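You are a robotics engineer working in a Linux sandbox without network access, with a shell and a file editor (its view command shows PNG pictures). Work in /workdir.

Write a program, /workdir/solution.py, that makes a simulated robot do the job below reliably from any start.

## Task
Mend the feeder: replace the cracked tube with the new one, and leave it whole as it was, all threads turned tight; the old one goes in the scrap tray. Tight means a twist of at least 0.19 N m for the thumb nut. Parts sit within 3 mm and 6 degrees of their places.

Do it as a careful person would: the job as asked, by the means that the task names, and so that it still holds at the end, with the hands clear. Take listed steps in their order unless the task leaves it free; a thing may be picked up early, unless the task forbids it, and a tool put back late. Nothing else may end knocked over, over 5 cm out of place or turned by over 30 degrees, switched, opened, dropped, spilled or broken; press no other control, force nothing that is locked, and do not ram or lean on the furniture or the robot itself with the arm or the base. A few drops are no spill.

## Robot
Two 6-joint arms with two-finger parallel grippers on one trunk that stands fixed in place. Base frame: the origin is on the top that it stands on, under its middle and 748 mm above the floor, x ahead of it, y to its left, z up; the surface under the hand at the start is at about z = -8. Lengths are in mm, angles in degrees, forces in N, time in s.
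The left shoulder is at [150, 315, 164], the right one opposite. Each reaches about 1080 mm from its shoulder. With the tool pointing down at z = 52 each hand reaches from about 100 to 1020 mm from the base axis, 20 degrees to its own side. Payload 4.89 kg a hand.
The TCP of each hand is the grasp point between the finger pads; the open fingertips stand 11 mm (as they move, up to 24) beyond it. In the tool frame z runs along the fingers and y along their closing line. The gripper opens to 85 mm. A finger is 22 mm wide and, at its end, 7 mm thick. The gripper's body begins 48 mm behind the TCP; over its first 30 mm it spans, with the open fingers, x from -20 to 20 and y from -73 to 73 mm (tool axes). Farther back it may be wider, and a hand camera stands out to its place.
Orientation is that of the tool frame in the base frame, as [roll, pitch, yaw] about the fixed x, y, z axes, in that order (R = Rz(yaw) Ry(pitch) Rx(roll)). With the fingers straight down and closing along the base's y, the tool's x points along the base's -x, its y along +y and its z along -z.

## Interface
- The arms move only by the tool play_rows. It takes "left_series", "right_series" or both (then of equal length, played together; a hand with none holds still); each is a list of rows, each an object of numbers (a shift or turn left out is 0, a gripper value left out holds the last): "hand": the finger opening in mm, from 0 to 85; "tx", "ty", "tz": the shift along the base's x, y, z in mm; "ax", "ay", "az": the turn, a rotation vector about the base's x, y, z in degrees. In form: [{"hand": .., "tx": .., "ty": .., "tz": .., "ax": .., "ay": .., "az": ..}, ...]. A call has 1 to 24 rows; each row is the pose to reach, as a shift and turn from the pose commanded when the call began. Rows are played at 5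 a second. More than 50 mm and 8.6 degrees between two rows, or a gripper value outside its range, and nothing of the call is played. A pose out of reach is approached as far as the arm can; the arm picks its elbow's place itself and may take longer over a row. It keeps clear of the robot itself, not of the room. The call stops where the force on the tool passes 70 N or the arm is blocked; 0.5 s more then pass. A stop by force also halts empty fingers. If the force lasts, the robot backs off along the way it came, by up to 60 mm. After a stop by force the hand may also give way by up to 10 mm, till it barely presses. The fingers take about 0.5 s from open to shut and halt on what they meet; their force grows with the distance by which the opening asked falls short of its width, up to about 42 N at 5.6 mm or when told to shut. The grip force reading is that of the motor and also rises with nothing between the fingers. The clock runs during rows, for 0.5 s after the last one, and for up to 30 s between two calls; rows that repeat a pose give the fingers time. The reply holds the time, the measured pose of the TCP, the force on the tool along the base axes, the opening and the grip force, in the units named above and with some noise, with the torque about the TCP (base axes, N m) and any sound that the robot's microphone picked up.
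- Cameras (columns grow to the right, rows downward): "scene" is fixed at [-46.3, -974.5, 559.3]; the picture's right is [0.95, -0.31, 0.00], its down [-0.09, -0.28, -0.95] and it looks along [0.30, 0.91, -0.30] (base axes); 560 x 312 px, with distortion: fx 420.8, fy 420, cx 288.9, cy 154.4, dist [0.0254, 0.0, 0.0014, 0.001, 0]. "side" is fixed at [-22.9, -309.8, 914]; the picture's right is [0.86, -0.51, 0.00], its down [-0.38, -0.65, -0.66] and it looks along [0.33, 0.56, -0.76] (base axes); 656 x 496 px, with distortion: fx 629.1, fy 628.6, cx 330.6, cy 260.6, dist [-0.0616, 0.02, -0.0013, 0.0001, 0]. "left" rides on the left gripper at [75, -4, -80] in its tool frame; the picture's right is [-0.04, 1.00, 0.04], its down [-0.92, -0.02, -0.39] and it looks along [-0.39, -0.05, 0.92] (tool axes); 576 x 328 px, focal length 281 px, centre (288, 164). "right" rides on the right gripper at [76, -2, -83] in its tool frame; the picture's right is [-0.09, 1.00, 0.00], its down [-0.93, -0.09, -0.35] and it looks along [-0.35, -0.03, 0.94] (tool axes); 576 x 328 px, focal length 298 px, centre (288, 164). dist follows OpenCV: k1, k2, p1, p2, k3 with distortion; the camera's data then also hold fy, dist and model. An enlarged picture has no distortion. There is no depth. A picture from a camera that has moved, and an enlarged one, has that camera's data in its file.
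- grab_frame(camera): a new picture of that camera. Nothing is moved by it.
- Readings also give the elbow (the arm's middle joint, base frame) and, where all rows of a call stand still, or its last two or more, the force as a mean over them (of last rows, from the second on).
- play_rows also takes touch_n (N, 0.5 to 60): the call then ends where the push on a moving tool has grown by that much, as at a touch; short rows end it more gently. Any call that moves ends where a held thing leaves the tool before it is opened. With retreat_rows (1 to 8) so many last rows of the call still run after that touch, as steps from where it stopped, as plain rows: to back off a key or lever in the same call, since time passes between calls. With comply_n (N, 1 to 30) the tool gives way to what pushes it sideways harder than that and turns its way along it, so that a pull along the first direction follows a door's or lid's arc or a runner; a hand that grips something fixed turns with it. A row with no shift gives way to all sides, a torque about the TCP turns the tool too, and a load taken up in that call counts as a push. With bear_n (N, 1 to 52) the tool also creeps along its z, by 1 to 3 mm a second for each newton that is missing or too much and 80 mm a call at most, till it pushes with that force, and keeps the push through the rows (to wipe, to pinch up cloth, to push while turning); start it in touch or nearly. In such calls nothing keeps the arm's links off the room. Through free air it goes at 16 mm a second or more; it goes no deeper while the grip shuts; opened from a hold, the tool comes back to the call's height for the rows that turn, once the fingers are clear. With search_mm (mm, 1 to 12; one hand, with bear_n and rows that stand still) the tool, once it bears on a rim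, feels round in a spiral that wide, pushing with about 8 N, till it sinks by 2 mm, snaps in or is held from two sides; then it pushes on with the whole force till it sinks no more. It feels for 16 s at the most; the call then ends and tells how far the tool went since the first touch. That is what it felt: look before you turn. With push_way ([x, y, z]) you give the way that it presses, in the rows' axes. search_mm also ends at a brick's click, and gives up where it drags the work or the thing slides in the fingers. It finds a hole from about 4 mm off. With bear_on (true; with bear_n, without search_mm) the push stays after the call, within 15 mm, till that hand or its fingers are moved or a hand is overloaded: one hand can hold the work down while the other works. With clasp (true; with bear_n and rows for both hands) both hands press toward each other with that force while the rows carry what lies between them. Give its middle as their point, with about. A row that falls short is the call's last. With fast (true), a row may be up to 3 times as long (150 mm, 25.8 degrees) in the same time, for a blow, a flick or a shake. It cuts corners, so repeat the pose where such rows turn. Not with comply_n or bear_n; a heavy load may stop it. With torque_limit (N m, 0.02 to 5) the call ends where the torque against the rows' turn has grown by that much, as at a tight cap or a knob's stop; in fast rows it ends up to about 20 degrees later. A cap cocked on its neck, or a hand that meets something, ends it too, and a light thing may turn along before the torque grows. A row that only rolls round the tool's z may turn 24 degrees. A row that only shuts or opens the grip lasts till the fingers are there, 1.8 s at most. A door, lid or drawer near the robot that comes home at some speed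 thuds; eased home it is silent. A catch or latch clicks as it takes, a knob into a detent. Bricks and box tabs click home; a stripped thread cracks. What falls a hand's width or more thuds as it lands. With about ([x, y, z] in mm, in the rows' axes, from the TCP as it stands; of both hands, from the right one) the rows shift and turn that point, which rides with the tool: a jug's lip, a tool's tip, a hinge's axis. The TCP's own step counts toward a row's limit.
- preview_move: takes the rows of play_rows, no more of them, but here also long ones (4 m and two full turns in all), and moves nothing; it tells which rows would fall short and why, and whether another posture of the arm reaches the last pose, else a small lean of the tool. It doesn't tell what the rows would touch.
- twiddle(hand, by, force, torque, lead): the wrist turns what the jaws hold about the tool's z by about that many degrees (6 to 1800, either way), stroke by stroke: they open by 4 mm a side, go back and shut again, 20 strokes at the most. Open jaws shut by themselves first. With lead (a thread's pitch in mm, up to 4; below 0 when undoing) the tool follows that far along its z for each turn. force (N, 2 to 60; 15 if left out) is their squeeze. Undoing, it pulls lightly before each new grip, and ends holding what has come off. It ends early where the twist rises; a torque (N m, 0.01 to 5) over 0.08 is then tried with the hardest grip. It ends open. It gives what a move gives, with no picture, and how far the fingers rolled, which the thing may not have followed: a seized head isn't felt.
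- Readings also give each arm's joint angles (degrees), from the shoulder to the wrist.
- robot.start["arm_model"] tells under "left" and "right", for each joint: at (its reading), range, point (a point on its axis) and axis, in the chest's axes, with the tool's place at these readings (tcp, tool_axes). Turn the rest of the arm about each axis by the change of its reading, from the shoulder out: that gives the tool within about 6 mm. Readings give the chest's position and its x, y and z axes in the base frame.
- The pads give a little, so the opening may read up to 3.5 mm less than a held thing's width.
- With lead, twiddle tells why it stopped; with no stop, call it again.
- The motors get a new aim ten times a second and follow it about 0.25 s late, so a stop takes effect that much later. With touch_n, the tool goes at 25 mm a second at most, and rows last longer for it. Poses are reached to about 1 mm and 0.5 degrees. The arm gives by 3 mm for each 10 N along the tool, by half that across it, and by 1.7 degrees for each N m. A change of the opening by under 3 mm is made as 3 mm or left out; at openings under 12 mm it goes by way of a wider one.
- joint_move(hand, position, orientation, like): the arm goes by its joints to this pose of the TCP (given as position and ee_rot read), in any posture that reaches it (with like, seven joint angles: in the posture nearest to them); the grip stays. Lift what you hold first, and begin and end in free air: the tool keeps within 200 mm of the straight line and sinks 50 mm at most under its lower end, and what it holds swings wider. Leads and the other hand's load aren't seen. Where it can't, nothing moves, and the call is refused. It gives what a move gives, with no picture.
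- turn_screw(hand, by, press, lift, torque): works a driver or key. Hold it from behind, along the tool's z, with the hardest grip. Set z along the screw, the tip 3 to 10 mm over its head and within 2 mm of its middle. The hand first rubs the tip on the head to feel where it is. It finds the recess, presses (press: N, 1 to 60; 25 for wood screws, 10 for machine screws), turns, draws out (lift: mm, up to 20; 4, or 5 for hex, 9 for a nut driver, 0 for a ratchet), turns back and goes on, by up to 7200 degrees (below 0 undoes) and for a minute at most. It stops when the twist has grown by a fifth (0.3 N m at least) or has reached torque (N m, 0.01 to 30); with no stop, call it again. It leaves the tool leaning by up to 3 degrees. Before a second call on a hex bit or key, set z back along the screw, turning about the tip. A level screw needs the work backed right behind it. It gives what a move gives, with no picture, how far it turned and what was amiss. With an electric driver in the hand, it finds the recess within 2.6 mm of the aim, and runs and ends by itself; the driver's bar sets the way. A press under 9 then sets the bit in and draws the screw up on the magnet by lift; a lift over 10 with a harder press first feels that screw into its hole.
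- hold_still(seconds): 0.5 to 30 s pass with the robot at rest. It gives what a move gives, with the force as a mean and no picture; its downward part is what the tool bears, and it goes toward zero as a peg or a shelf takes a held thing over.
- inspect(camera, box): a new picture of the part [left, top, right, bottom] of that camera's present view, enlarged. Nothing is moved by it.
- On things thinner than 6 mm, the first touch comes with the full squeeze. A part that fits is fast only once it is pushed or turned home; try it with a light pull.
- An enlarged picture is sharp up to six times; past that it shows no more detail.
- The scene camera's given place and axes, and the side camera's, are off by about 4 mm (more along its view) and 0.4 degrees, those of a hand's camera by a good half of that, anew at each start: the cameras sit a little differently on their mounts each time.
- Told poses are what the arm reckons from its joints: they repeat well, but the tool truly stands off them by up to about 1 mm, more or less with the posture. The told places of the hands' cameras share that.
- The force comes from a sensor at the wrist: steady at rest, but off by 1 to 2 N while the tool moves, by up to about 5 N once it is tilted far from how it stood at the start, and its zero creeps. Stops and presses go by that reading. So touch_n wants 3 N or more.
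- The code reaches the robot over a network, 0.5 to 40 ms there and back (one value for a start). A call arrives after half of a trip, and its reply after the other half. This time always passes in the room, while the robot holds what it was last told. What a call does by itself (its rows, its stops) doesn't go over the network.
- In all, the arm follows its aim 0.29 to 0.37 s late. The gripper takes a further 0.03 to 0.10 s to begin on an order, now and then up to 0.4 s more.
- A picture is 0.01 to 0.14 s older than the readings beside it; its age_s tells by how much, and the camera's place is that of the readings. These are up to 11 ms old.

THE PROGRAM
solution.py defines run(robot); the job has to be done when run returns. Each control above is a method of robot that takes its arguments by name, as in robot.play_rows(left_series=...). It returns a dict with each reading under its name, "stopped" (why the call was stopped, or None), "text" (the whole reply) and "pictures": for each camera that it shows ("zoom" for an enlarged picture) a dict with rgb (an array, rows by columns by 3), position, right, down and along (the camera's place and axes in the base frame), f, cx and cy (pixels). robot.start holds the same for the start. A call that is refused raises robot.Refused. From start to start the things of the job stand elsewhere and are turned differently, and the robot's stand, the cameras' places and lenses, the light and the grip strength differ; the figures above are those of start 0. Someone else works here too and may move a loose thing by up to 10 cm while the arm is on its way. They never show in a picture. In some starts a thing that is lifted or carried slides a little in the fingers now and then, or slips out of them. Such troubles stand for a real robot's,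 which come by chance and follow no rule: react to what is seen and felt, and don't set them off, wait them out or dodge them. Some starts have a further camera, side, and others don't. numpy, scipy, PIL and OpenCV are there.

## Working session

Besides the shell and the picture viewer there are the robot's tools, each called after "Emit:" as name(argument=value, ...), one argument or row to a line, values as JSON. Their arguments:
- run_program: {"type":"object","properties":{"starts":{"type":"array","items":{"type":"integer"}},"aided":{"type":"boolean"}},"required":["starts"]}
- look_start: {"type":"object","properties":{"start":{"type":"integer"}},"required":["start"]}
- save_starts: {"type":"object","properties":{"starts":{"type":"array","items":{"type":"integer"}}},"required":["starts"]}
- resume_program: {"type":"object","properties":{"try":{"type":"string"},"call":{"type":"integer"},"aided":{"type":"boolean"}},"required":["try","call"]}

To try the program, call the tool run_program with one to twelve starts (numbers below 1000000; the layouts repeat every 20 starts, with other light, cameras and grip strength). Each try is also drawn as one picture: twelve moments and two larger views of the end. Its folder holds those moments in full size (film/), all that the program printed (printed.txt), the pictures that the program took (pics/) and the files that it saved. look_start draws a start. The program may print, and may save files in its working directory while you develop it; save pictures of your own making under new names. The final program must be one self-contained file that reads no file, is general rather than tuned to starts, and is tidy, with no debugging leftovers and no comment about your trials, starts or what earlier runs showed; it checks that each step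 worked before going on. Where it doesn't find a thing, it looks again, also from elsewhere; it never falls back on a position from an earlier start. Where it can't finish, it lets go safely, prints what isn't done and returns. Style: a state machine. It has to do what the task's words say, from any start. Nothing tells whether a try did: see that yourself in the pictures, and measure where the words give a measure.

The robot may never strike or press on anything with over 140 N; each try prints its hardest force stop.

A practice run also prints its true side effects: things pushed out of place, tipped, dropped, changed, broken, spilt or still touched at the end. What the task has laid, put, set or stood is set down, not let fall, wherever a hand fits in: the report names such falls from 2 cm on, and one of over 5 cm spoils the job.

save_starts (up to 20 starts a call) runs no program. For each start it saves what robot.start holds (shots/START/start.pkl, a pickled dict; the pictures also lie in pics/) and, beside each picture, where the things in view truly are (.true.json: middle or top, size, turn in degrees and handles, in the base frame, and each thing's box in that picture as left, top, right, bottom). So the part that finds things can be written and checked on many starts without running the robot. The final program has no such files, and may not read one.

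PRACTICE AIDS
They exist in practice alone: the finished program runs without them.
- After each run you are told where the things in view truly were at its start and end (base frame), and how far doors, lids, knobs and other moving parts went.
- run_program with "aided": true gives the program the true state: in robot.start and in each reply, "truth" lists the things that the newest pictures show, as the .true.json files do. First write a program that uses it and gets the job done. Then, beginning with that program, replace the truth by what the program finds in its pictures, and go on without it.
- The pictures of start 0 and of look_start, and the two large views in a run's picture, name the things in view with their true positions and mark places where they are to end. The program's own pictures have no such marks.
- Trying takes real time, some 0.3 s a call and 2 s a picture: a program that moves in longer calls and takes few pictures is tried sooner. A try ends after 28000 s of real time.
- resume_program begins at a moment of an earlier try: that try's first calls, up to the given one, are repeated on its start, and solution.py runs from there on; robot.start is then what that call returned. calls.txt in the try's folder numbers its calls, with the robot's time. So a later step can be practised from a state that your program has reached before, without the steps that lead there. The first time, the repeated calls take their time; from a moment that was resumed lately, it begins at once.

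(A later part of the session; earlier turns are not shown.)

```bash
cd /workdir/dev && wc -l src/*.py hooks.py && cat src/a_head.py src/b_shapes.py
```

```text
   83 src/a_head.py
  216 src/b_shapes.py
  238 src/c_vision.py
  213 src/e_arm.py
  175 src/f_plan.py
  135 src/g_scout.py
  478 src/h_job.py
   60 hooks.py
 1598 total
"""Mend the bird feeder: take it apart, swap the cracked tube and build it up again.

Things are found by fitting their outlines to the edges in the hand cameras' pictures.
A tool pose is (x, y, z, yaw, tilt): the fingers close along a level line, yaw is the heading
of the hand and tilt is how far the fingers lean from straight down toward that heading.
Lengths are in mm, angles in degrees, forces in N and torques in N m.
"""
from dataclasses import dataclass, replace
from functools import cached_property, lru_cache
from itertools import product

import cv2
import numpy as np
from scipy.sparse.csgraph import dijkstra
from scipy.spatial.transform import Rotation

AXES = np.eye(3)
LEVEL, UP = AXES[:2], AXES[2]


class Trouble(Exception):
    """A step did not work out."""


# ------------------------------------------------------------------ geometry

def unit(v):
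    return v / np.maximum(np.linalg.norm(v, axis=-1, keepdims=True), 1e-9)


def wrap(angle, period=360.0):
    return (angle + period / 2) % period - period / 2


def heading(yaw):
    a = np.radians(yaw)
    return np.stack([np.cos(a), np.sin(a), np.zeros_like(a)], -1)


def bearing(v):
    return np.degrees(np.arctan2(v[..., 1], v[..., 0]))


def turn(vector):
    """The matrix of a rotation vector."""
    return cv2.Rodrigues(np.radians(np.asarray(vector, float)))[0]


def level_distance(a, b):
    return np.linalg.norm(np.asarray(a)[..., :2] - np.asarray(b)[..., :2], axis=-1)


def grid(*ranges):
    return np.stack(np.meshgrid(*ranges, indexing="ij"), -1).reshape(-1, len(ranges)).astype(float)


def span(half, step):
    n = int(half // step)
    return np.arange(-n, n + 1) * step


def tool_axes(pose):
    """The tool's x, y and z axes as columns, for one pose or an array of them."""
    ahead = heading(pose[..., 3])
    tilt = np.radians(pose[..., 4])[..., None]
    x = -ahead * np.cos(tilt) - UP * np.sin(tilt)
    z = ahead * np.sin(tilt) - UP * np.cos(tilt)
    return np.stack([x, heading(pose[..., 3] + 90), z], -1)


def raised(pose, height):
    return pose + [0, 0, height, 0, 0]


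def at_height(pose, z):
    return raised(pose, z - pose[2])


def fingertip(gap):
    """How far the fingertips stand beyond the TCP at this opening."""
    return np.sqrt(57.15 ** 2 - (gap / 2 - 5.5) ** 2) - 32.9


# -------------------------------------------------------------------- shapes

@dataclass(frozen=True)
class Shape:
    """A thing at scale 1, measured along its axis from its foot."""
    radius: float       # the room that it takes
    height: float
    walls: tuple = ()   # cone frusta (lower radius, lower z, upper radius, upper z)
    panes: tuple = ()   # the same, but clear
    rims: tuple = ()    # circular edges (radius, z)
    bars: tuple = ()    # level rods along its x (from, to, radius, z)
    lines: tuple = ()   # straight edges (from, to)
    hoops: tuple = ()   # further bulk to keep off (inner radius, outer radius, lower z, upper z)
    tint: str = ""
    period: float = 0   # the turn after which it looks the same; 0 if it is round
    leans: tuple = (0,)  # the leans of its axis at which it can come to rest
    seat: float = 0.0   # height of its foot over the table in the whole feeder
    width: float = 0.0  # diameter where it is gripped
    grip: float = 0.0   # height of the fingers' lowest point in that grip
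    tilt: float = 0.0   # lean of the tool that keeps the palm off the rod


def tube_shape(height, seat, grip, clear):
    side = ((23.55, 0, 23.55, height),)
    return Shape(23.6, height, walls=() if clear else side, panes=side if clear else (),
                 rims=tuple(product((23.5, 21.1), (0.0, height))), leans=(0, 90),
                 seat=seat, width=47.1, grip=grip, tilt=45)


def loop(*corners):
    return tuple(zip(corners, corners[1:] + corners[:1]))


def square(half, z):
    return loop((half, half, z), (-half, half, z), (-half, -half, z), (half, -half, z))


SHAPES = {
    "dish": Shape(72.5, 170.5, walls=((71, 0, 71, 5), (25.5, 5, 25.5, 16), (2.9, 21, 2.9, 169.3)),
                  rims=((72, 20.7), (68.1, 20.7), (25.5, 16)), hoops=((68, 72.5, 0, 21),), tint="green"),
    "cracked tube": tube_shape(55.8, seat=16.3, grip=25, clear=False),
    "new tube": tube_shape(55.8, seat=16.3, grip=25, clear=True),
    "collar": Shape(60, 20.4, walls=((19.9, 0, 19.9, 5.5), (25.8, 5.5, 25.8, 14.9), (19.9, 14.9, 19.9, 20.4)),
                    rims=((19.7, 0.3), (25.8, 5.5), (25.8, 14.9), (16.4, 20.4)),
                    bars=((27, 58, 3.2, 10.2), (-58, -27, 3.2, 10.2)),
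                    tint="green", period=180, leans=(0, 90), seat=66.6, width=51.6, grip=3, tilt=45),
    "short tube": tube_shape(39.2, seat=81.5, grip=12, clear=True),
    "ring": Shape(26, 13, walls=((19.9, 0, 19.9, 5.6), (25.9, 5.6, 25.9, 13)),
                  rims=((25.9, 5.6), (25.9, 13), (16.4, 13), (7, 13), (19.7, 0), (16.4, 0), (7, 0)),
                  leans=(0, 90, 180), seat=115.2, width=51.6, grip=3.5),
    "roof": Shape(52, 38.9, walls=((52, 0, 52, 2.1), (52, 2.1, 11.9, 21.5), (11.9, 21.5, 11.9, 38.4)),
                  rims=((52, 0.2), (52, 2.1), (11.9, 21.5), (11.8, 38.3), (3.3, 38.8)),
                  tint="green", seat=120.8, width=23.8, grip=24),
    "nut": Shape(12, 28, walls=((12, 0, 12, 14),), rims=((11.95, 0), (11.95, 14)),
                 hoops=((0, 8, 14, 28),), leans=(0, 90), seat=159.7, width=24, grip=2.5),
    "tray": Shape(80, 27, lines=square(61, 27) + square(57, 27),
                  hoops=((0, 66, 0, 4), (50, 66, 0, 32)), tint="dark", period=90),
    "leaflet": Shape(210, 262, tint="pale",
                     lines=loop((0, 207, 2), (0, -207, 2), (147, -207, 262), (147, 207, 262))),
}
FOUND_ORDER = ("dish", "cracked tube", "collar", "short tube", "ring", "roof", "nut")
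MENDED_ORDER = ("dish", "new tube", "collar", "short tube", "ring", "roof", "nut")


@lru_cache(maxsize=None)
def piled(names):
    """The shape of these parts of the feeder, each at its seat."""
    parts = [SHAPES[name] for name in names]
    heights = {"walls": (0, 1, 0, 1), "panes": (0, 1, 0, 1), "rims": (0, 1),
               "bars": (0, 0, 0, 1), "hoops": (0, 0, 1, 1)}
    fields = {field: tuple(tuple(np.add(item, np.multiply(where, part.seat)))
                           for part in parts for item in getattr(part, field))
              for field, where in heights.items()}
    return Shape(SHAPES["dish"].radius, max((part.seat + part.height for part in parts), default=0),
                 tint="green", **fields)


@dataclass(frozen=True, eq=False)
class Body:
    """A thing with its foot's place, its axes (as columns) and its scale."""
    name: str
    at: np.ndarray
    axes: np.ndarray
    scale: float
    parts: tuple = ()   # what the feeder consists of at present

    @property
    def shape(self):
        return piled(self.parts) if self.name == "feeder" else SHAPES[self.name]

    @property
    def yaw(self):
        return bearing(self.axes[:, 0])

    @property
    def middle(self):
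        return self.point(self.shape.height / 2)

    @property
    def lean(self):
        return np.degrees(np.arccos(np.clip(self.axes[2, 2], -1, 1)))

    def point(self, z):
        return self.at + self.axes[:, 2] * z * self.scale

    def place(self, local):
        return self.at + self.scale * local @ self.axes.T

    def local(self, points):
        return (points - self.at) @ self.axes / self.scale

    def seat_of(self, name):
        """A part as it stands at its seat in this feeder."""
        return Body(name, self.point(SHAPES[name].seat), self.axes, self.scale)

    def moved(self, shift=(0, 0, 0), rotation=(0, 0, 0)):
        """The body shifted, and turned about its middle."""
        spin = turn(rotation)
        return replace(self, at=self.middle + spin @ (self.at - self.middle) + shift,
                       axes=spin @ self.axes)

    def seen_from(self, origin, axes):
        """The body in the frame that has this origin and these axes."""
        return replace(self, at=(self.at - origin) @ axes, axes=axes.T @ self.axes)

    def riding_on(self, origin, axes):
        return replace(self, at=origin + axes @ self.at, axes=axes @ self.axes)

    def hull(self, margin=0.0):
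        """Points round it, with a margin."""
        ring = (self.shape.radius + margin) * heading(np.arange(0, 360, 30.0))
        return self.place(np.r_[ring - margin / 2 * UP, ring + (self.shape.height + margin / 2) * UP])

    def balls(self):
        """Small balls (x, y, z, radius) over its outermost edges."""
        local = [(r - 3) * heading(np.arange(0, 360, 30.0)) + np.clip(z, 3, self.shape.height - 3) * UP
                 for wall in self.shape.walls + self.shape.panes for r, z in (wall[:2], wall[2:])]
        local += [np.linspace((x0, 0, z), (x1, 0, z), 4) for x0, x1, _, z in self.shape.bars]
        points = self.place(np.concatenate(local))
        return np.c_[points, np.full(len(points), 4.0)]

    def distance(self, points):
        x, y, z = np.moveaxis(self.local(points), -1, 0)
        if self.name == "leaflet":
            beyond = np.array([0.49 * z - 0.87 * x, np.abs(y) - 210, z - self.shape.height])
            return self.scale * np.linalg.norm(np.maximum(beyond, 0), axis=0) - 8
        r = np.maximum(np.abs(x), np.abs(y)) if self.name == "tray" else np.hypot(x, y)
        hoops = [(0, max(r0, r1), z0, z1) for r0, z0, r1, z1 in self.shape.walls + self.shape.panes]
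        hoops += self.shape.hoops
        gaps = [np.hypot(r - np.clip(r, r0, r1), z - np.clip(z, z0, z1)) for r0, r1, z0, z1 in hoops]
        gaps += [np.hypot(x - np.clip(x, x0, x1), np.hypot(y, z - z0)) - r0 - 1
                 for x0, x1, r0, z0 in self.shape.bars]
        return self.scale * np.min(gaps, 0)

    def outline(self, eye, step):
        """Points and tangents, in its own frame, of the edges that it shows to an eye."""
        eye = self.local(eye)
        pieces = [line(np.array(a), np.array(b), step) for a, b in self.shape.lines]
        for r, z in self.shape.rims:
            angles = np.linspace(0, 360, int(np.clip(2 * np.pi * r / step, 10, 96)), endpoint=False)
            pieces.append((r * heading(angles) + z * UP, heading(angles + 90)))
        for r0, z0, r1, z1 in self.shape.walls + self.shape.panes:
            cosine = (r0 + (r1 - r0) * (eye[2] - z0) / (z1 - z0)) / max(np.hypot(*eye[:2]), 1e-6)
            if abs(cosine) < 1 and z1 - z0 > 6:
                for side in (-1, 1):
                    out = heading(bearing(eye) + side * np.degrees(np.arccos(cosine)))
                    pieces.append(line(r0 * out + z0 * UP, r1 * out + z1 * UP, step))
        for x0, x1, r, z in self.shape.bars:
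            out = r * unit(np.cross([1, 0, 0], eye - z * UP))
            pieces += [line(side * out + [x0, 0, z], side * out + [x1, 0, z], step) for side in (-1, 1)]
        return [np.concatenate(column) for column in zip(*pieces)]

    def hides(self, points, eye):
        hidden = np.zeros(len(points), bool)
        start = self.local(points)
        ray = self.local(eye) - start
        for r0, z0, r1, z1 in self.shape.walls:
            hidden |= crosses_frustum(start, ray, r0 - 0.4, z0 + 0.2, r1 - 0.4, z1 - 0.2)
        for x0, x1, r, z in self.shape.bars:
            hidden |= crosses_frustum((start - z * UP)[:, ::-1], ray[:, ::-1], r - 0.4, x0, r - 0.4, x1)
        return hidden


def standing(name, place, yaw, scale, parts=()):
    return Body(name, np.array(place, float), turn([0, 0, yaw]), scale, parts)


def resting(name, table, scale, leans):
    """The ways in which a part can rest on the table, with its middle over the origin."""
    shape, ways = SHAPES[name], []
    for lean in leans:
        for yaw in np.arange(0, 360, 20) if lean % 180 else span(shape.period / 2, 10):
            part = standing(name, (0, 0, 0), 0, scale).moved(rotation=(lean, 0, 0)).moved(rotation=yaw * UP)
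            lowest = min(part.point(z)[2] - r * scale * np.sin(np.radians(lean)) for r, z in shape.rims)
            ways.append(part.moved((table - lowest) * UP))
    return ways


def line(a, b, step):
    n = int(np.clip(np.linalg.norm(b - a) / step, 2, 40))
    return a + np.outer((np.arange(n) + 0.5) / n, b - a), np.tile(unit(b - a), (n, 1))


def crosses_frustum(start, ray, r0, z0, r1, z1):
    """Which of the segments start .. start + ray pass through a frustum on the z axis."""
    rise = np.where(np.abs(ray[:, 2]) < 1e-6, 1e-6, ray[:, 2])
    first, last = np.clip(np.sort([(z0 - start[:, 2]) / rise, (z1 - start[:, 2]) / rise], 0), 0, 1)
    slope = (r1 - r0) / (z1 - z0)
    radius, growth = r0 + slope * (start[:, 2] - z0), slope * rise
    a = (ray[:, :2] ** 2).sum(1) - growth ** 2
    b = (ray[:, :2] * start[:, :2]).sum(1) - radius * growth
    c = (start[:, :2] ** 2).sum(1) - radius ** 2
    t = np.array([first, last, np.clip(-b / np.maximum(a, 1e-9), first, last)])
    return (last > first) & ((a * t * t + 2 * b * t + c).min(0) < 0)
```

```bash
cd /workdir/dev && cat src/c_vision.py src/e_arm.py
```

```text
# -------------------------------------------------------------------- vision

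BALL = unit(grid(*[(-2, -1, 1, 2)] * 3))


class View:
    """A picture of a hand camera, with how the hand and the robot's links stood for it."""

    def __init__(self, picture, tcp, axes, gap, mount, links=()):
        self.picture, self.tcp, self.tool, self.gap, self.links = picture, tcp, axes, gap, links
        self.rgb = np.asarray(picture["rgb"], np.float32) / 255
        self.focal = picture["f"]
        self.centre = np.array([picture["cx"], picture["cy"]]) - 0.5
        self.blurs = {}
        self.remount(mount)

    def remount(self, mount):
        """Correct the camera's told place by a shift and a turn in the tool frame."""
        told = np.array([self.picture[key] for key in ("right", "down", "along")], float)
        self.eye = np.asarray(self.picture["position"], float) + self.tool @ mount[:3]
        self.axes = turn(self.tool @ mount[3:]) @ told.T

    def project(self, points):
        p = (points - self.eye) @ self.axes
        return self.centre + self.focal * p[..., :2] / np.maximum(p[..., 2:], 1.0)

    def pixel_size(self, point):
        return max((point - self.eye) @ self.axes[:, 2], 50.0) / self.focal

    @cached_property
    def free(self):
        """1 where the picture shows the room, 0 where it shows the robot itself."""
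        mask = np.ones(self.rgb.shape[:2], np.float32)
        tip, half = fingertip(self.gap), self.gap / 2
        boxes = (((-11.5, 11.5), (half, half + 10), (tip - 40, tip + 0.5)),
                 ((-14, 14), (half, half + 22), (tip - 60, tip - 24)),
                 ((-21, 21), (0, half + 42), (-75, tip - 44)))
        solids = [self.tcp + grid(*box) * [1, side, 1] @ self.tool.T for box, side in product(boxes, (-1, 1))]
        solids += [ball[:3] + ball[3] * BALL for ball in self.links
                   if (ball[:3] - self.eye) @ self.axes[:, 2] > ball[3] + 30]
        for solid in solids:
            cv2.fillConvexPoly(mask, cv2.convexHull(np.round(self.project(solid)).astype(np.int32)), 0)
        return cv2.erode(mask, np.ones((5, 5), np.uint8), borderValue=0)

    @cached_property
    def tensor(self):
        """The colour gradient's structure tensor, in units of the picture's grain."""
        image = cv2.GaussianBlur(np.sqrt(self.rgb + 0.02), (0, 0), 0.8)
        gx, gy = cv2.Sobel(image, -1, 1, 0) / 8, cv2.Sobel(image, -1, 0, 1) / 8
        xx, yy, xy = (gx * gx).sum(2), (gy * gy).sum(2), (gx * gy).sum(2)
        grain = max(4 * np.median(xx + yy), 0.004 ** 2)
        return np.dstack([xx - yy, 2 * xy, xx + yy]) / np.float32(grain)

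    @cached_property
    def edge_ways(self):
        """Each pixel's doubled edge direction, of length near 1 on a distinct edge."""
        return self.tensor[..., :2] / (self.tensor[..., 2:] + 1) * self.free[..., None]

    @cached_property
    def tints(self):
        """How much each pixel looks like green plastic, the dark tray or pale paper."""
        smooth = cv2.GaussianBlur(self.rgb, (0, 0), 1.2) + 0.02
        red, green, blue = np.moveaxis(smooth, 2, 0)
        grey = np.clip((smooth.min(2) / smooth.max(2) - 0.5) / 0.15, 0, 1)
        light = smooth.max(2) / np.median(smooth.max(2))
        return {"green": np.clip((green / np.maximum(red, blue) - 1.05) / 0.12, 0, 1) * self.free,
                "dark": grey * np.clip((0.8 - light) / 0.2, 0, 1) * self.free,
                "pale": grey * np.clip((light - 0.7) / 0.2, 0, 1) * self.free}

    def blurred_ways(self, pixels):
        blur = round(float(np.clip(pixels, 1, 4)) * 2) / 2
        if blur not in self.blurs:
            self.blurs[blur] = cv2.GaussianBlur(self.edge_ways, (0, 0), blur)
        return self.blurs[blur]

    def facing(self, thing, others=()):
        """The part of a thing's outline that nothing hides: points in its frame, pixels, normals."""
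        local, tangents = thing.outline(self.eye, 3 * self.pixel_size(thing.middle))
        points = thing.place(local)
        pixels = self.project(points)
        along = self.project(thing.place(local + 0.1 * tangents)) - pixels
        shown = ~np.any([body.hides(points, self.eye) for body in (thing, *others)], 0)
        return local[shown], pixels[shown], unit(along[shown, ::-1] * [1, -1])

    def edges_of(self, thing, others=()):
        local, pixels, normals = self.facing(thing, others)
        shown = sample(self.free, pixels) > 0.9
        return local[shown], pixels[shown], normals[shown]

    def agreement(self, thing, others=()):
        """For each visible point of a thing's outline, how clearly an edge runs there."""
        _, pixels, normals = self.edges_of(thing, others)
        near = pixels[:, None] + normals[:, None] * span(1, 1)[:, None]
        return (sample(self.edge_ways, near) * doubled(normals)[:, None]).sum(2).max(1)

    def nearest_edges(self, pixels, normals, reach):
        """For outline pixels, the likeliest edge along each normal and its weight."""
        steps = span(reach + 0.5, 0.5)
        tensor = sample(self.tensor, pixels[:, None] + normals[:, None] * steps[:, None])
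        across = (tensor[..., :2] * doubled(normals)[:, None]).sum(2)
        strength = np.sqrt(np.maximum(2.5 * across - 1.5 * tensor[..., 2], 0))
        before, here, after = strength[:, :-2], strength[:, 1:-1], strength[:, 2:]
        merit = ((here >= before) & (here > after)) * here / (here + 2)
        best = (merit * np.exp(-0.7 * (steps[1:-1] / reach) ** 2)).argmax(1)
        pick = np.arange(len(pixels)), best
        bend = np.minimum(before[pick] + after[pick] - 2 * here[pick], -1e-6)
        offset = steps[1:-1][best] + np.clip(0.25 * (before[pick] - after[pick]) / bend, -0.25, 0.25)
        return pixels + normals * offset[:, None], merit[pick]


def doubled(normals):
    x, y = normals[..., 0], normals[..., 1]
    return np.stack([x * x - y * y, 2 * x * y], -1)


def sample(image, pixels):
    """The image's values at an array of pixels, and 0 outside of it."""
    flat = pixels.reshape(-1, 2).astype(np.float32)
    padded = np.zeros((len(flat) // 1024 + 1, 1024, 2), np.float32)
    padded.reshape(-1, 2)[:len(flat)] = flat
    values = cv2.remap(image, padded, None, cv2.INTER_LINEAR).reshape(-1, *image.shape[2:])
    return values[:len(flat)].reshape(pixels.shape[:-1] + image.shape[2:])


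def support(views, thing, others=()):
    """How well the views bear out a thing's outline, from 0 to 1."""
    agreement = np.concatenate([view.agreement(thing, others) for view in views])
    return float(agreement.sum() / max(len(agreement), 30))


def sweep(views, thing, shifts, slack):
    """How well a thing matches the views at each of many shifts, give or take slack mm."""
    total, shown = np.zeros((2, len(shifts)))
    for view in views:
        local, _, normals = view.facing(thing)
        stride = len(local) // 80 + 1
        pixels = view.project(thing.place(local[::stride]) + shifts[:, None])
        found = sample(view.blurred_ways(slack / view.pixel_size(thing.middle)), pixels)
        total += np.einsum("mnk,nk->m", found, doubled(normals[::stride])) / pixels.shape[1]
        shown += sample(view.free, pixels).mean(1)
        if thing.shape.tint:
            middle = pixels.mean(1, keepdims=True)
            within, around = (sample(view.tints[thing.shape.tint], middle + size * (pixels - middle)).mean(1)
                              for size in (0.85, 1.25))
            total += 0.5 * (within - around)
    return total / np.sqrt(shown + 0.1)


def fit(views, model, start, spread, others=(), reaches=(4, 2.5, 1.5), prior=None):
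    """Fit model(x), a list of things, to the views' edges; x is expected near the prior."""
    x, spread = np.array(start, float), np.array(spread, float)
    prior = x.copy() if prior is None else np.array(prior, float)
    for reach in reaches:
        things, matches = model(x), []
        for view, (index, thing) in product(views, enumerate(things)):
            local, pixels, normals = view.edges_of(thing, [*others, *things[:index], *things[index + 1:]])
            matches.append((view, index, local, normals, *view.nearest_edges(pixels, normals, reach)))
        merit = np.concatenate([match[-1] for match in matches])

        def misses(values):
            placed = model(values)
            return np.concatenate([((view.project(placed[index].place(local)) - found) * normals).sum(1)
                                   for view, index, local, normals, found, _ in matches])

        miss = misses(x)
        slopes = np.stack([(misses(x + nudge) - miss) * 100 for nudge in np.diag(spread / 100)], 1)
        step = np.zeros(len(x))
        for _ in range(5):
            weight = merit / (1 + ((miss + slopes @ step) / (0.35 * reach)) ** 2) ** 2
            step = -np.linalg.solve(slopes.T * weight @ slopes + np.eye(len(x)),
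                                    slopes.T @ (weight * miss) + (x - prior) / spread)
        x = x + step * spread
    return x


def refine(views, thing, shifts, turns=(), growth=0.0, others=(), reaches=(4, 2.5, 1.5)):
    """A thing fitted to the views, free by about these shifts, turns and growth."""
    freedoms = [np.r_[shift, 0, 0, 0, 0] for shift in shifts] + [np.r_[0, 0, 0, spin, 0] for spin in turns]
    freedoms = np.array(freedoms + [[0, 0, 0, 0, 0, 0, growth]])

    def model(amounts):
        x = amounts @ freedoms
        return [replace(thing.moved(x[:3], x[3:6]), scale=thing.scale + x[6])]

    return model(fit(views, model, np.zeros(len(freedoms)), np.ones(len(freedoms)), others, reaches))[0]


def level_shifts(half, step):
    return grid(span(half, step), span(half, step), [0])


def best_match(views, guesses, shifts, slack):
    """The score and the placing of the guess that, shifted, matches the views best."""
    scores = np.array([sweep(views, guess, shifts, slack) for guess in guesses])
    which, where = np.unravel_index(scores.argmax(), scores.shape)
    return scores.max(), guesses[which].moved(shifts[where])


def sight(view, thing, others=(), reach=12.0):
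    """Where a view shows a thing, near where it is thought to be, with the support for that."""
    step = max(1.5, 2 * view.pixel_size(thing.middle))
    guesses = [thing.moved(rotation=spin * thing.axes[:, 2]) for spin in span(thing.shape.period / 2, 3)]
    _, thing = best_match([view], guesses, level_shifts(reach, step), step / 2)
    if thing.lean % 180 > 1:
        thing = refine([view], thing, np.diag([4, 4, 2]), np.diag([4, 4, 10]), 0, others, (12, 8, 6, 4, 2.5, 1.5))
    else:
        thing = refine([view], thing, 3 * LEVEL, [3 * UP] * bool(thing.shape.period), 0, others)
    return support([view], thing, others), thing


def search(views, guesses, area, step, allowed):
    """The likeliest placings in an area (x0, x1, y0, y1) of guesses that are over the origin."""
    tile, matches, found = 120.0, [], []
    for centre in grid(*(np.arange(low, high, tile) + tile / 2 for low, high in (area[:2], area[2:])), [0]):
        shifts = level_shifts(tile / 2, step)
        shifts = shifts[allowed(centre + shifts)]
        if len(shifts):
            matches.append(best_match(views, [guess.moved(centre) for guess in guesses], shifts, step / 2))
    for _, thing in sorted(matches, key=lambda match: -match[0]):
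        if all(level_distance(thing.middle, other.middle) > 25 for other in found):
            found.append(thing)
    return found


def register(views, cameras, feeder, reaches):
    """Fit the feeder along with the cameras' mounts; cameras tells whose each view is."""
    count = max(cameras) + 1

    def model(x):
        for view, camera in zip(views, cameras):
            view.remount(x[4:].reshape(count, 6)[camera])
        return [replace(feeder, at=x[:3], scale=x[3])]

    x = fit(views, model, [*feeder.at, feeder.scale] + [0] * 6 * count,
            [10, 10, 6, 0.1] + [2, 2, 3, 0.3, 0.3, 0.3] * count, reaches=reaches)
    return model(x)[0], x[4:].reshape(count, 6)


# ---------------------------------------------------------------------- arms

UPPER_ARM, FOREARM, WRIST, HAND = 425.0, 392.0, 100.0, 242.0
SHOULDER_OFFSET, FOREARM_OFFSET, WRIST_OFFSET = 138.0, 7.0, 134.0
ROLL_LIMIT, ELBOW_LIMITS = 168.0, (20.0, 160.0)
MAST = np.array([(0, 0, 25, 68), (0, 0, 90, 62), (-70, 0, 105, 42), (40, 0, 100, 38)]
                + [(-0.3 * rise, 0, 120 + rise, 36) for rise in range(0, 900, 45)], float)


def chain(a, b, radius, count):
    """Balls (x, y, z, radius) along the links from a to b."""
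    centres = a[:, None] + (b - a)[:, None] * np.linspace(0, 1, count)[:, None]
    return np.concatenate([centres, np.full(centres.shape[:2] + (1,), float(radius))], -1)


def carried(balls, poses):
    """Balls given in the tool frame, at each of the poses."""
    centres = poses[:, None, :3] + np.einsum("nij,kj->nki", tool_axes(poses), balls[:, :3])
    return np.concatenate([centres, np.broadcast_to(balls[:, 3:], centres.shape[:2] + (1,))], -1)


def ball_gap(a, b):
    """The least gap between two sets of balls, for each pose."""
    between = np.linalg.norm(a[:, :, None, :3] - b[:, None, :, :3], axis=-1)
    return (between - a[:, :, None, 3] - b[:, None, :, 3]).min((1, 2))


def gripper_balls(gap):
    tip, half = fingertip(gap), gap / 2
    finger = [(x, half + 4, tip - back, 6.5) for x in (-6, 6) for back in (5, 16)]
    finger += [(0, half + 9, tip - 32, 14), (0, half + 16, tip - 52, 20), (0, half / 2 + 34, -62, 22)]
    body = [(0, 0, -72, 26), (0, 0, -105, 42), (-45, 0, -105, 28), (52, 0, -112, 16), (82, 0, -96, 26)]
    return np.array(finger + [(x, -y, z, r) for x, y, z, r in finger] + body, float)


class Arm:
    """One arm: where its links are at a tool pose, its readings, and its plain moves."""

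    def __init__(self, robot, side):
        self.robot, self.side = robot, side
        self.base = np.add(robot.start["arm_model"][side]["point"][0], robot.start["chest position"])
        self.inward = -np.sign(self.base[1])
        self.mount = np.zeros(6)
        self.calibrated = False
        self.least_gap = None
        self.tare = 0.0
        self.read(robot.start)
        self.aim, self.aim_axes = self.tcp, self.axes
        picture = robot.start["pictures"][side]
        self.camera = {key: np.asarray(picture[key]) @ self.axes for key in ("right", "down", "along")}
        self.camera_place = (picture["position"] - self.tcp) @ self.axes
        self.lens = picture
        self.pitch = np.degrees(np.arctan2(-self.camera["along"][0], self.camera["along"][2]))
        self.lookout = np.array([310, -230 * self.inward, 670, 0, 10 - self.pitch])
        self.park = np.array([60, -200 * self.inward, 680, 40 * self.inward, 0])

    def stands_at(self, pose):
        return np.abs(self.pose - pose).max() < 4

    @property
    def push(self):
        """How hard the tool presses down."""
        return self.force[2] - self.tare

    def posture(self, poses):
        """The links as balls (near the base, middle, wrist), the roll, and the joints' slack."""
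        axes = tool_axes(poses)
        tool_x, tool_z = axes[..., 0], axes[..., 2]
        wrist = poses[:, :3] - HAND * tool_z
        reach = level_distance(wrist, self.base)
        pan = bearing(wrist - self.base) - self.inward * np.degrees(
            np.arcsin(np.minimum(WRIST_OFFSET / reach, 1)))
        ahead, aside = heading(pan), heading(pan + 90 * self.inward)
        hinge = unit(np.cross(tool_z, aside)) * self.inward
        knuckle = wrist - WRIST * hinge
        end = knuckle - WRIST_OFFSET * aside
        length = np.linalg.norm(end - self.base, axis=1)
        bend = np.arccos(np.clip((length ** 2 - UPPER_ARM ** 2 - FOREARM ** 2) / (2 * UPPER_ARM * FOREARM), -1, 1))
        lean = (np.arctan2(((end - self.base) * ahead).sum(1), end[:, 2] - self.base[2])
                - np.arctan2(FOREARM * np.sin(bend), UPPER_ARM + FOREARM * np.cos(bend)))[:, None]
        base = np.tile(self.base, (len(poses), 1))
        elbow = base + UPPER_ARM * (ahead * np.sin(lean) + UP * np.cos(lean))
        roll = np.degrees(np.arctan2((np.cross(tool_x, hinge) * tool_z).sum(1), -(tool_x * hinge).sum(1)))
        slack = np.min([ROLL_LIMIT - np.abs(roll), np.degrees(bend) - ELBOW_LIMITS[0],
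                        ELBOW_LIMITS[1] - np.degrees(bend), reach - 1.3 * WRIST_OFFSET], 0)
        near = [chain(base - 130 * UP, base, 70, 3), chain(base, base + 160 * aside, 62, 4),
                chain(base + SHOULDER_OFFSET * aside, elbow + SHOULDER_OFFSET * aside, 54, 10)]
        middle = [chain(elbow + 150 * aside, elbow + FOREARM_OFFSET * aside, 60, 3),
                  chain(elbow + FOREARM_OFFSET * aside, end + FOREARM_OFFSET * aside, 44, 9)]
        far = [chain(end - 15 * aside, knuckle, 46, 4), chain(knuckle - 22 * hinge, wrist, 46, 4),
               chain(wrist - 22 * tool_z, wrist + 110 * tool_z, 44, 4)]
        return [np.concatenate(links, 1) for links in (near, middle, far)], pan, roll, slack

    def balls(self, pose):
        links = self.posture(pose[None])[0] + [carried(gripper_balls(85), pose[None])]
        return np.concatenate(links, 1)[0]

    def unwound(self, poses):
        """The same poses, with the yaws that the wrist reaches without passing its stop."""
        _, pan, roll, _ = self.posture(poses)
        poses = poses.copy()
        poses[:, 3] = pan - roll + wrap(poses[:, 3] - pan + roll)
        return poses

    def roll_left(self, pose, way):
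        """How far the upright tool can still turn from a pose, to the left (+1) or right (-1)."""
        return ROLL_LIMIT - 4 + way * self.posture(pose[None])[2][0]

    def read(self, reply):
        own = {key[len(self.side) + 1:]: value for key, value in reply.items() if key.startswith(self.side)}
        self.tcp = np.array(own["position"], float)
        self.axes = Rotation.from_euler("xyz", own["ee_rot"], degrees=True).as_matrix()
        self.gap = own["finger_gap"]
        self.force = np.array(own["contact_force"], float)
        self.twist = own["moment"][2]
        yaw = bearing(self.axes[:, 1]) - 90
        tilt = np.degrees(np.arctan2(self.axes[:, 2] @ heading(yaw), -self.axes[2, 2]))
        self.pose = self.unwound(np.array([[*self.tcp, yaw, tilt]]))[0]

    def play(self, poses, gap=None, **options):
        """Play poses as rows, or with None stand still. Returns why the call stopped, if it did."""
        rows = []
        for pose in poses:
            values = np.zeros(6)
            if pose is not None:
                spin = Rotation.from_matrix(tool_axes(pose) @ self.aim_axes.T).as_rotvec(degrees=True)
                values = np.r_[pose[:3] - self.aim, spin]
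            rows.append(values)
        return self.play_shifts(rows, gap, **options)

    def play_shifts(self, shifts, gap=None, **options):
        shifts = np.array(shifts, float)
        rows = [dict(zip(("tx", "ty", "tz", "ax", "ay", "az"), map(float, shift))) for shift in shifts]
        if gap is not None:
            rows[0]["hand"] = float(np.clip(gap, 0, 85))
        reply = self.robot.play_rows(**{self.side + "_series": rows}, **options)
        self.read(reply)
        self.aim, self.aim_axes = self.aim + shifts[-1][:3], turn(shifts[-1][3:]) @ self.aim_axes
        trust = 1.0 if reply["stopped"] or np.linalg.norm(self.tcp - self.aim) > 2 else 0.25
        lag = Rotation.from_matrix(self.axes @ self.aim_axes.T).as_rotvec(degrees=True)
        self.aim, self.aim_axes = self.aim + trust * (self.tcp - self.aim), turn(trust * lag) @ self.aim_axes
        if self.least_gap is not None and self.gap < self.least_gap:
            self.least_gap = None
            raise Trouble("the part slipped out of the fingers")
        return reply["stopped"]

    def move(self, goal, step=40.0, gap=None, **options):
        """Go straight to a pose. Returns whether a touch that was asked for ended the move."""
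        poses = between(self.pose, goal, step, 7.5)[1:]
        for first in range(0, len(poses), 20):
            stopped = self.play(poses[first:first + 20], gap, **options)
            if stopped and "touch_n" not in options:
                raise Trouble(f"the {self.side} arm was held up: {stopped}")
            if stopped:
                return True
        if np.linalg.norm(self.tcp - goal[:3]) > 10:
            raise Trouble(f"the {self.side} arm fell short of its goal")
        return False

    def feel(self, goal, step=5.0, force=6.0):
        return self.move(goal, step, touch_n=force)

    def settle(self, goal):
        """Go to a pose, and correct until the tool stands right over it."""
        for _ in range(4):
            self.move(goal, 10)
            if level_distance(self.tcp, goal) < 0.45:
                break

    def set_gap(self, gap):
        self.least_gap = None
        self.play([None, None], gap)

    def grip(self, width):
        self.set_gap(width - 8)
        self.least_gap = width - 6

    def nudge(self, rise):
        self.play_shifts([[0, 0, rise, 0, 0, 0]] * 2)

    def bear(self, force):
        """Press down on what the tool is in touch with, by this force."""
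        for _ in range(4):
            if abs(self.push - force) > 1.5 + force / 10:
                self.nudge((self.push - force) / 2.6)

    def roll(self, angle, step, pivot, lead=0.0, **options):
        """Turn about the upright through a pivot, rising by lead for each turn."""
        radius = (self.tcp - pivot) * [1, 1, 0]
        angles = np.linspace(0, angle, int(abs(angle) / step) + 2)[1:]
        return self.play_shifts([np.r_[turn(a * UP) @ radius - radius + lead * a / 360 * UP, a * UP]
                                 for a in angles], **options)

    def picture(self, points=None):
        """A new picture, enlarged round the points if any are given."""
        if points is not None:
            told = {key: self.axes @ axis for key, axis in self.camera.items()}
            told["position"] = self.tcp + self.axes @ self.camera_place
            whole = View({**self.lens, **told}, self.tcp, self.axes, self.gap, self.mount)
            size = np.array(whole.rgb.shape[1::-1])
            pixels = np.clip(whole.project(points), 0, size)
            half = size / 2 * max(*np.ptp(pixels, axis=0) / size, 1 / 6)
            middle = np.clip((pixels.min(0) + pixels.max(0)) / 2, half, size - half)
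            box = [int(round(value)) for value in (*(middle - half), *(middle + half))]
            return self.robot.inspect(camera=self.side, box=box)["pictures"]["zoom"]
        return self.robot.grab_frame(camera=self.side)["pictures"][self.side]


def between(a, b, step, turn_step):
    count = max(np.linalg.norm((b - a)[:3]) / step, np.linalg.norm((b - a)[3:]) / turn_step, 1)
    return np.linspace(a, b, int(np.ceil(count)) + 1)
```

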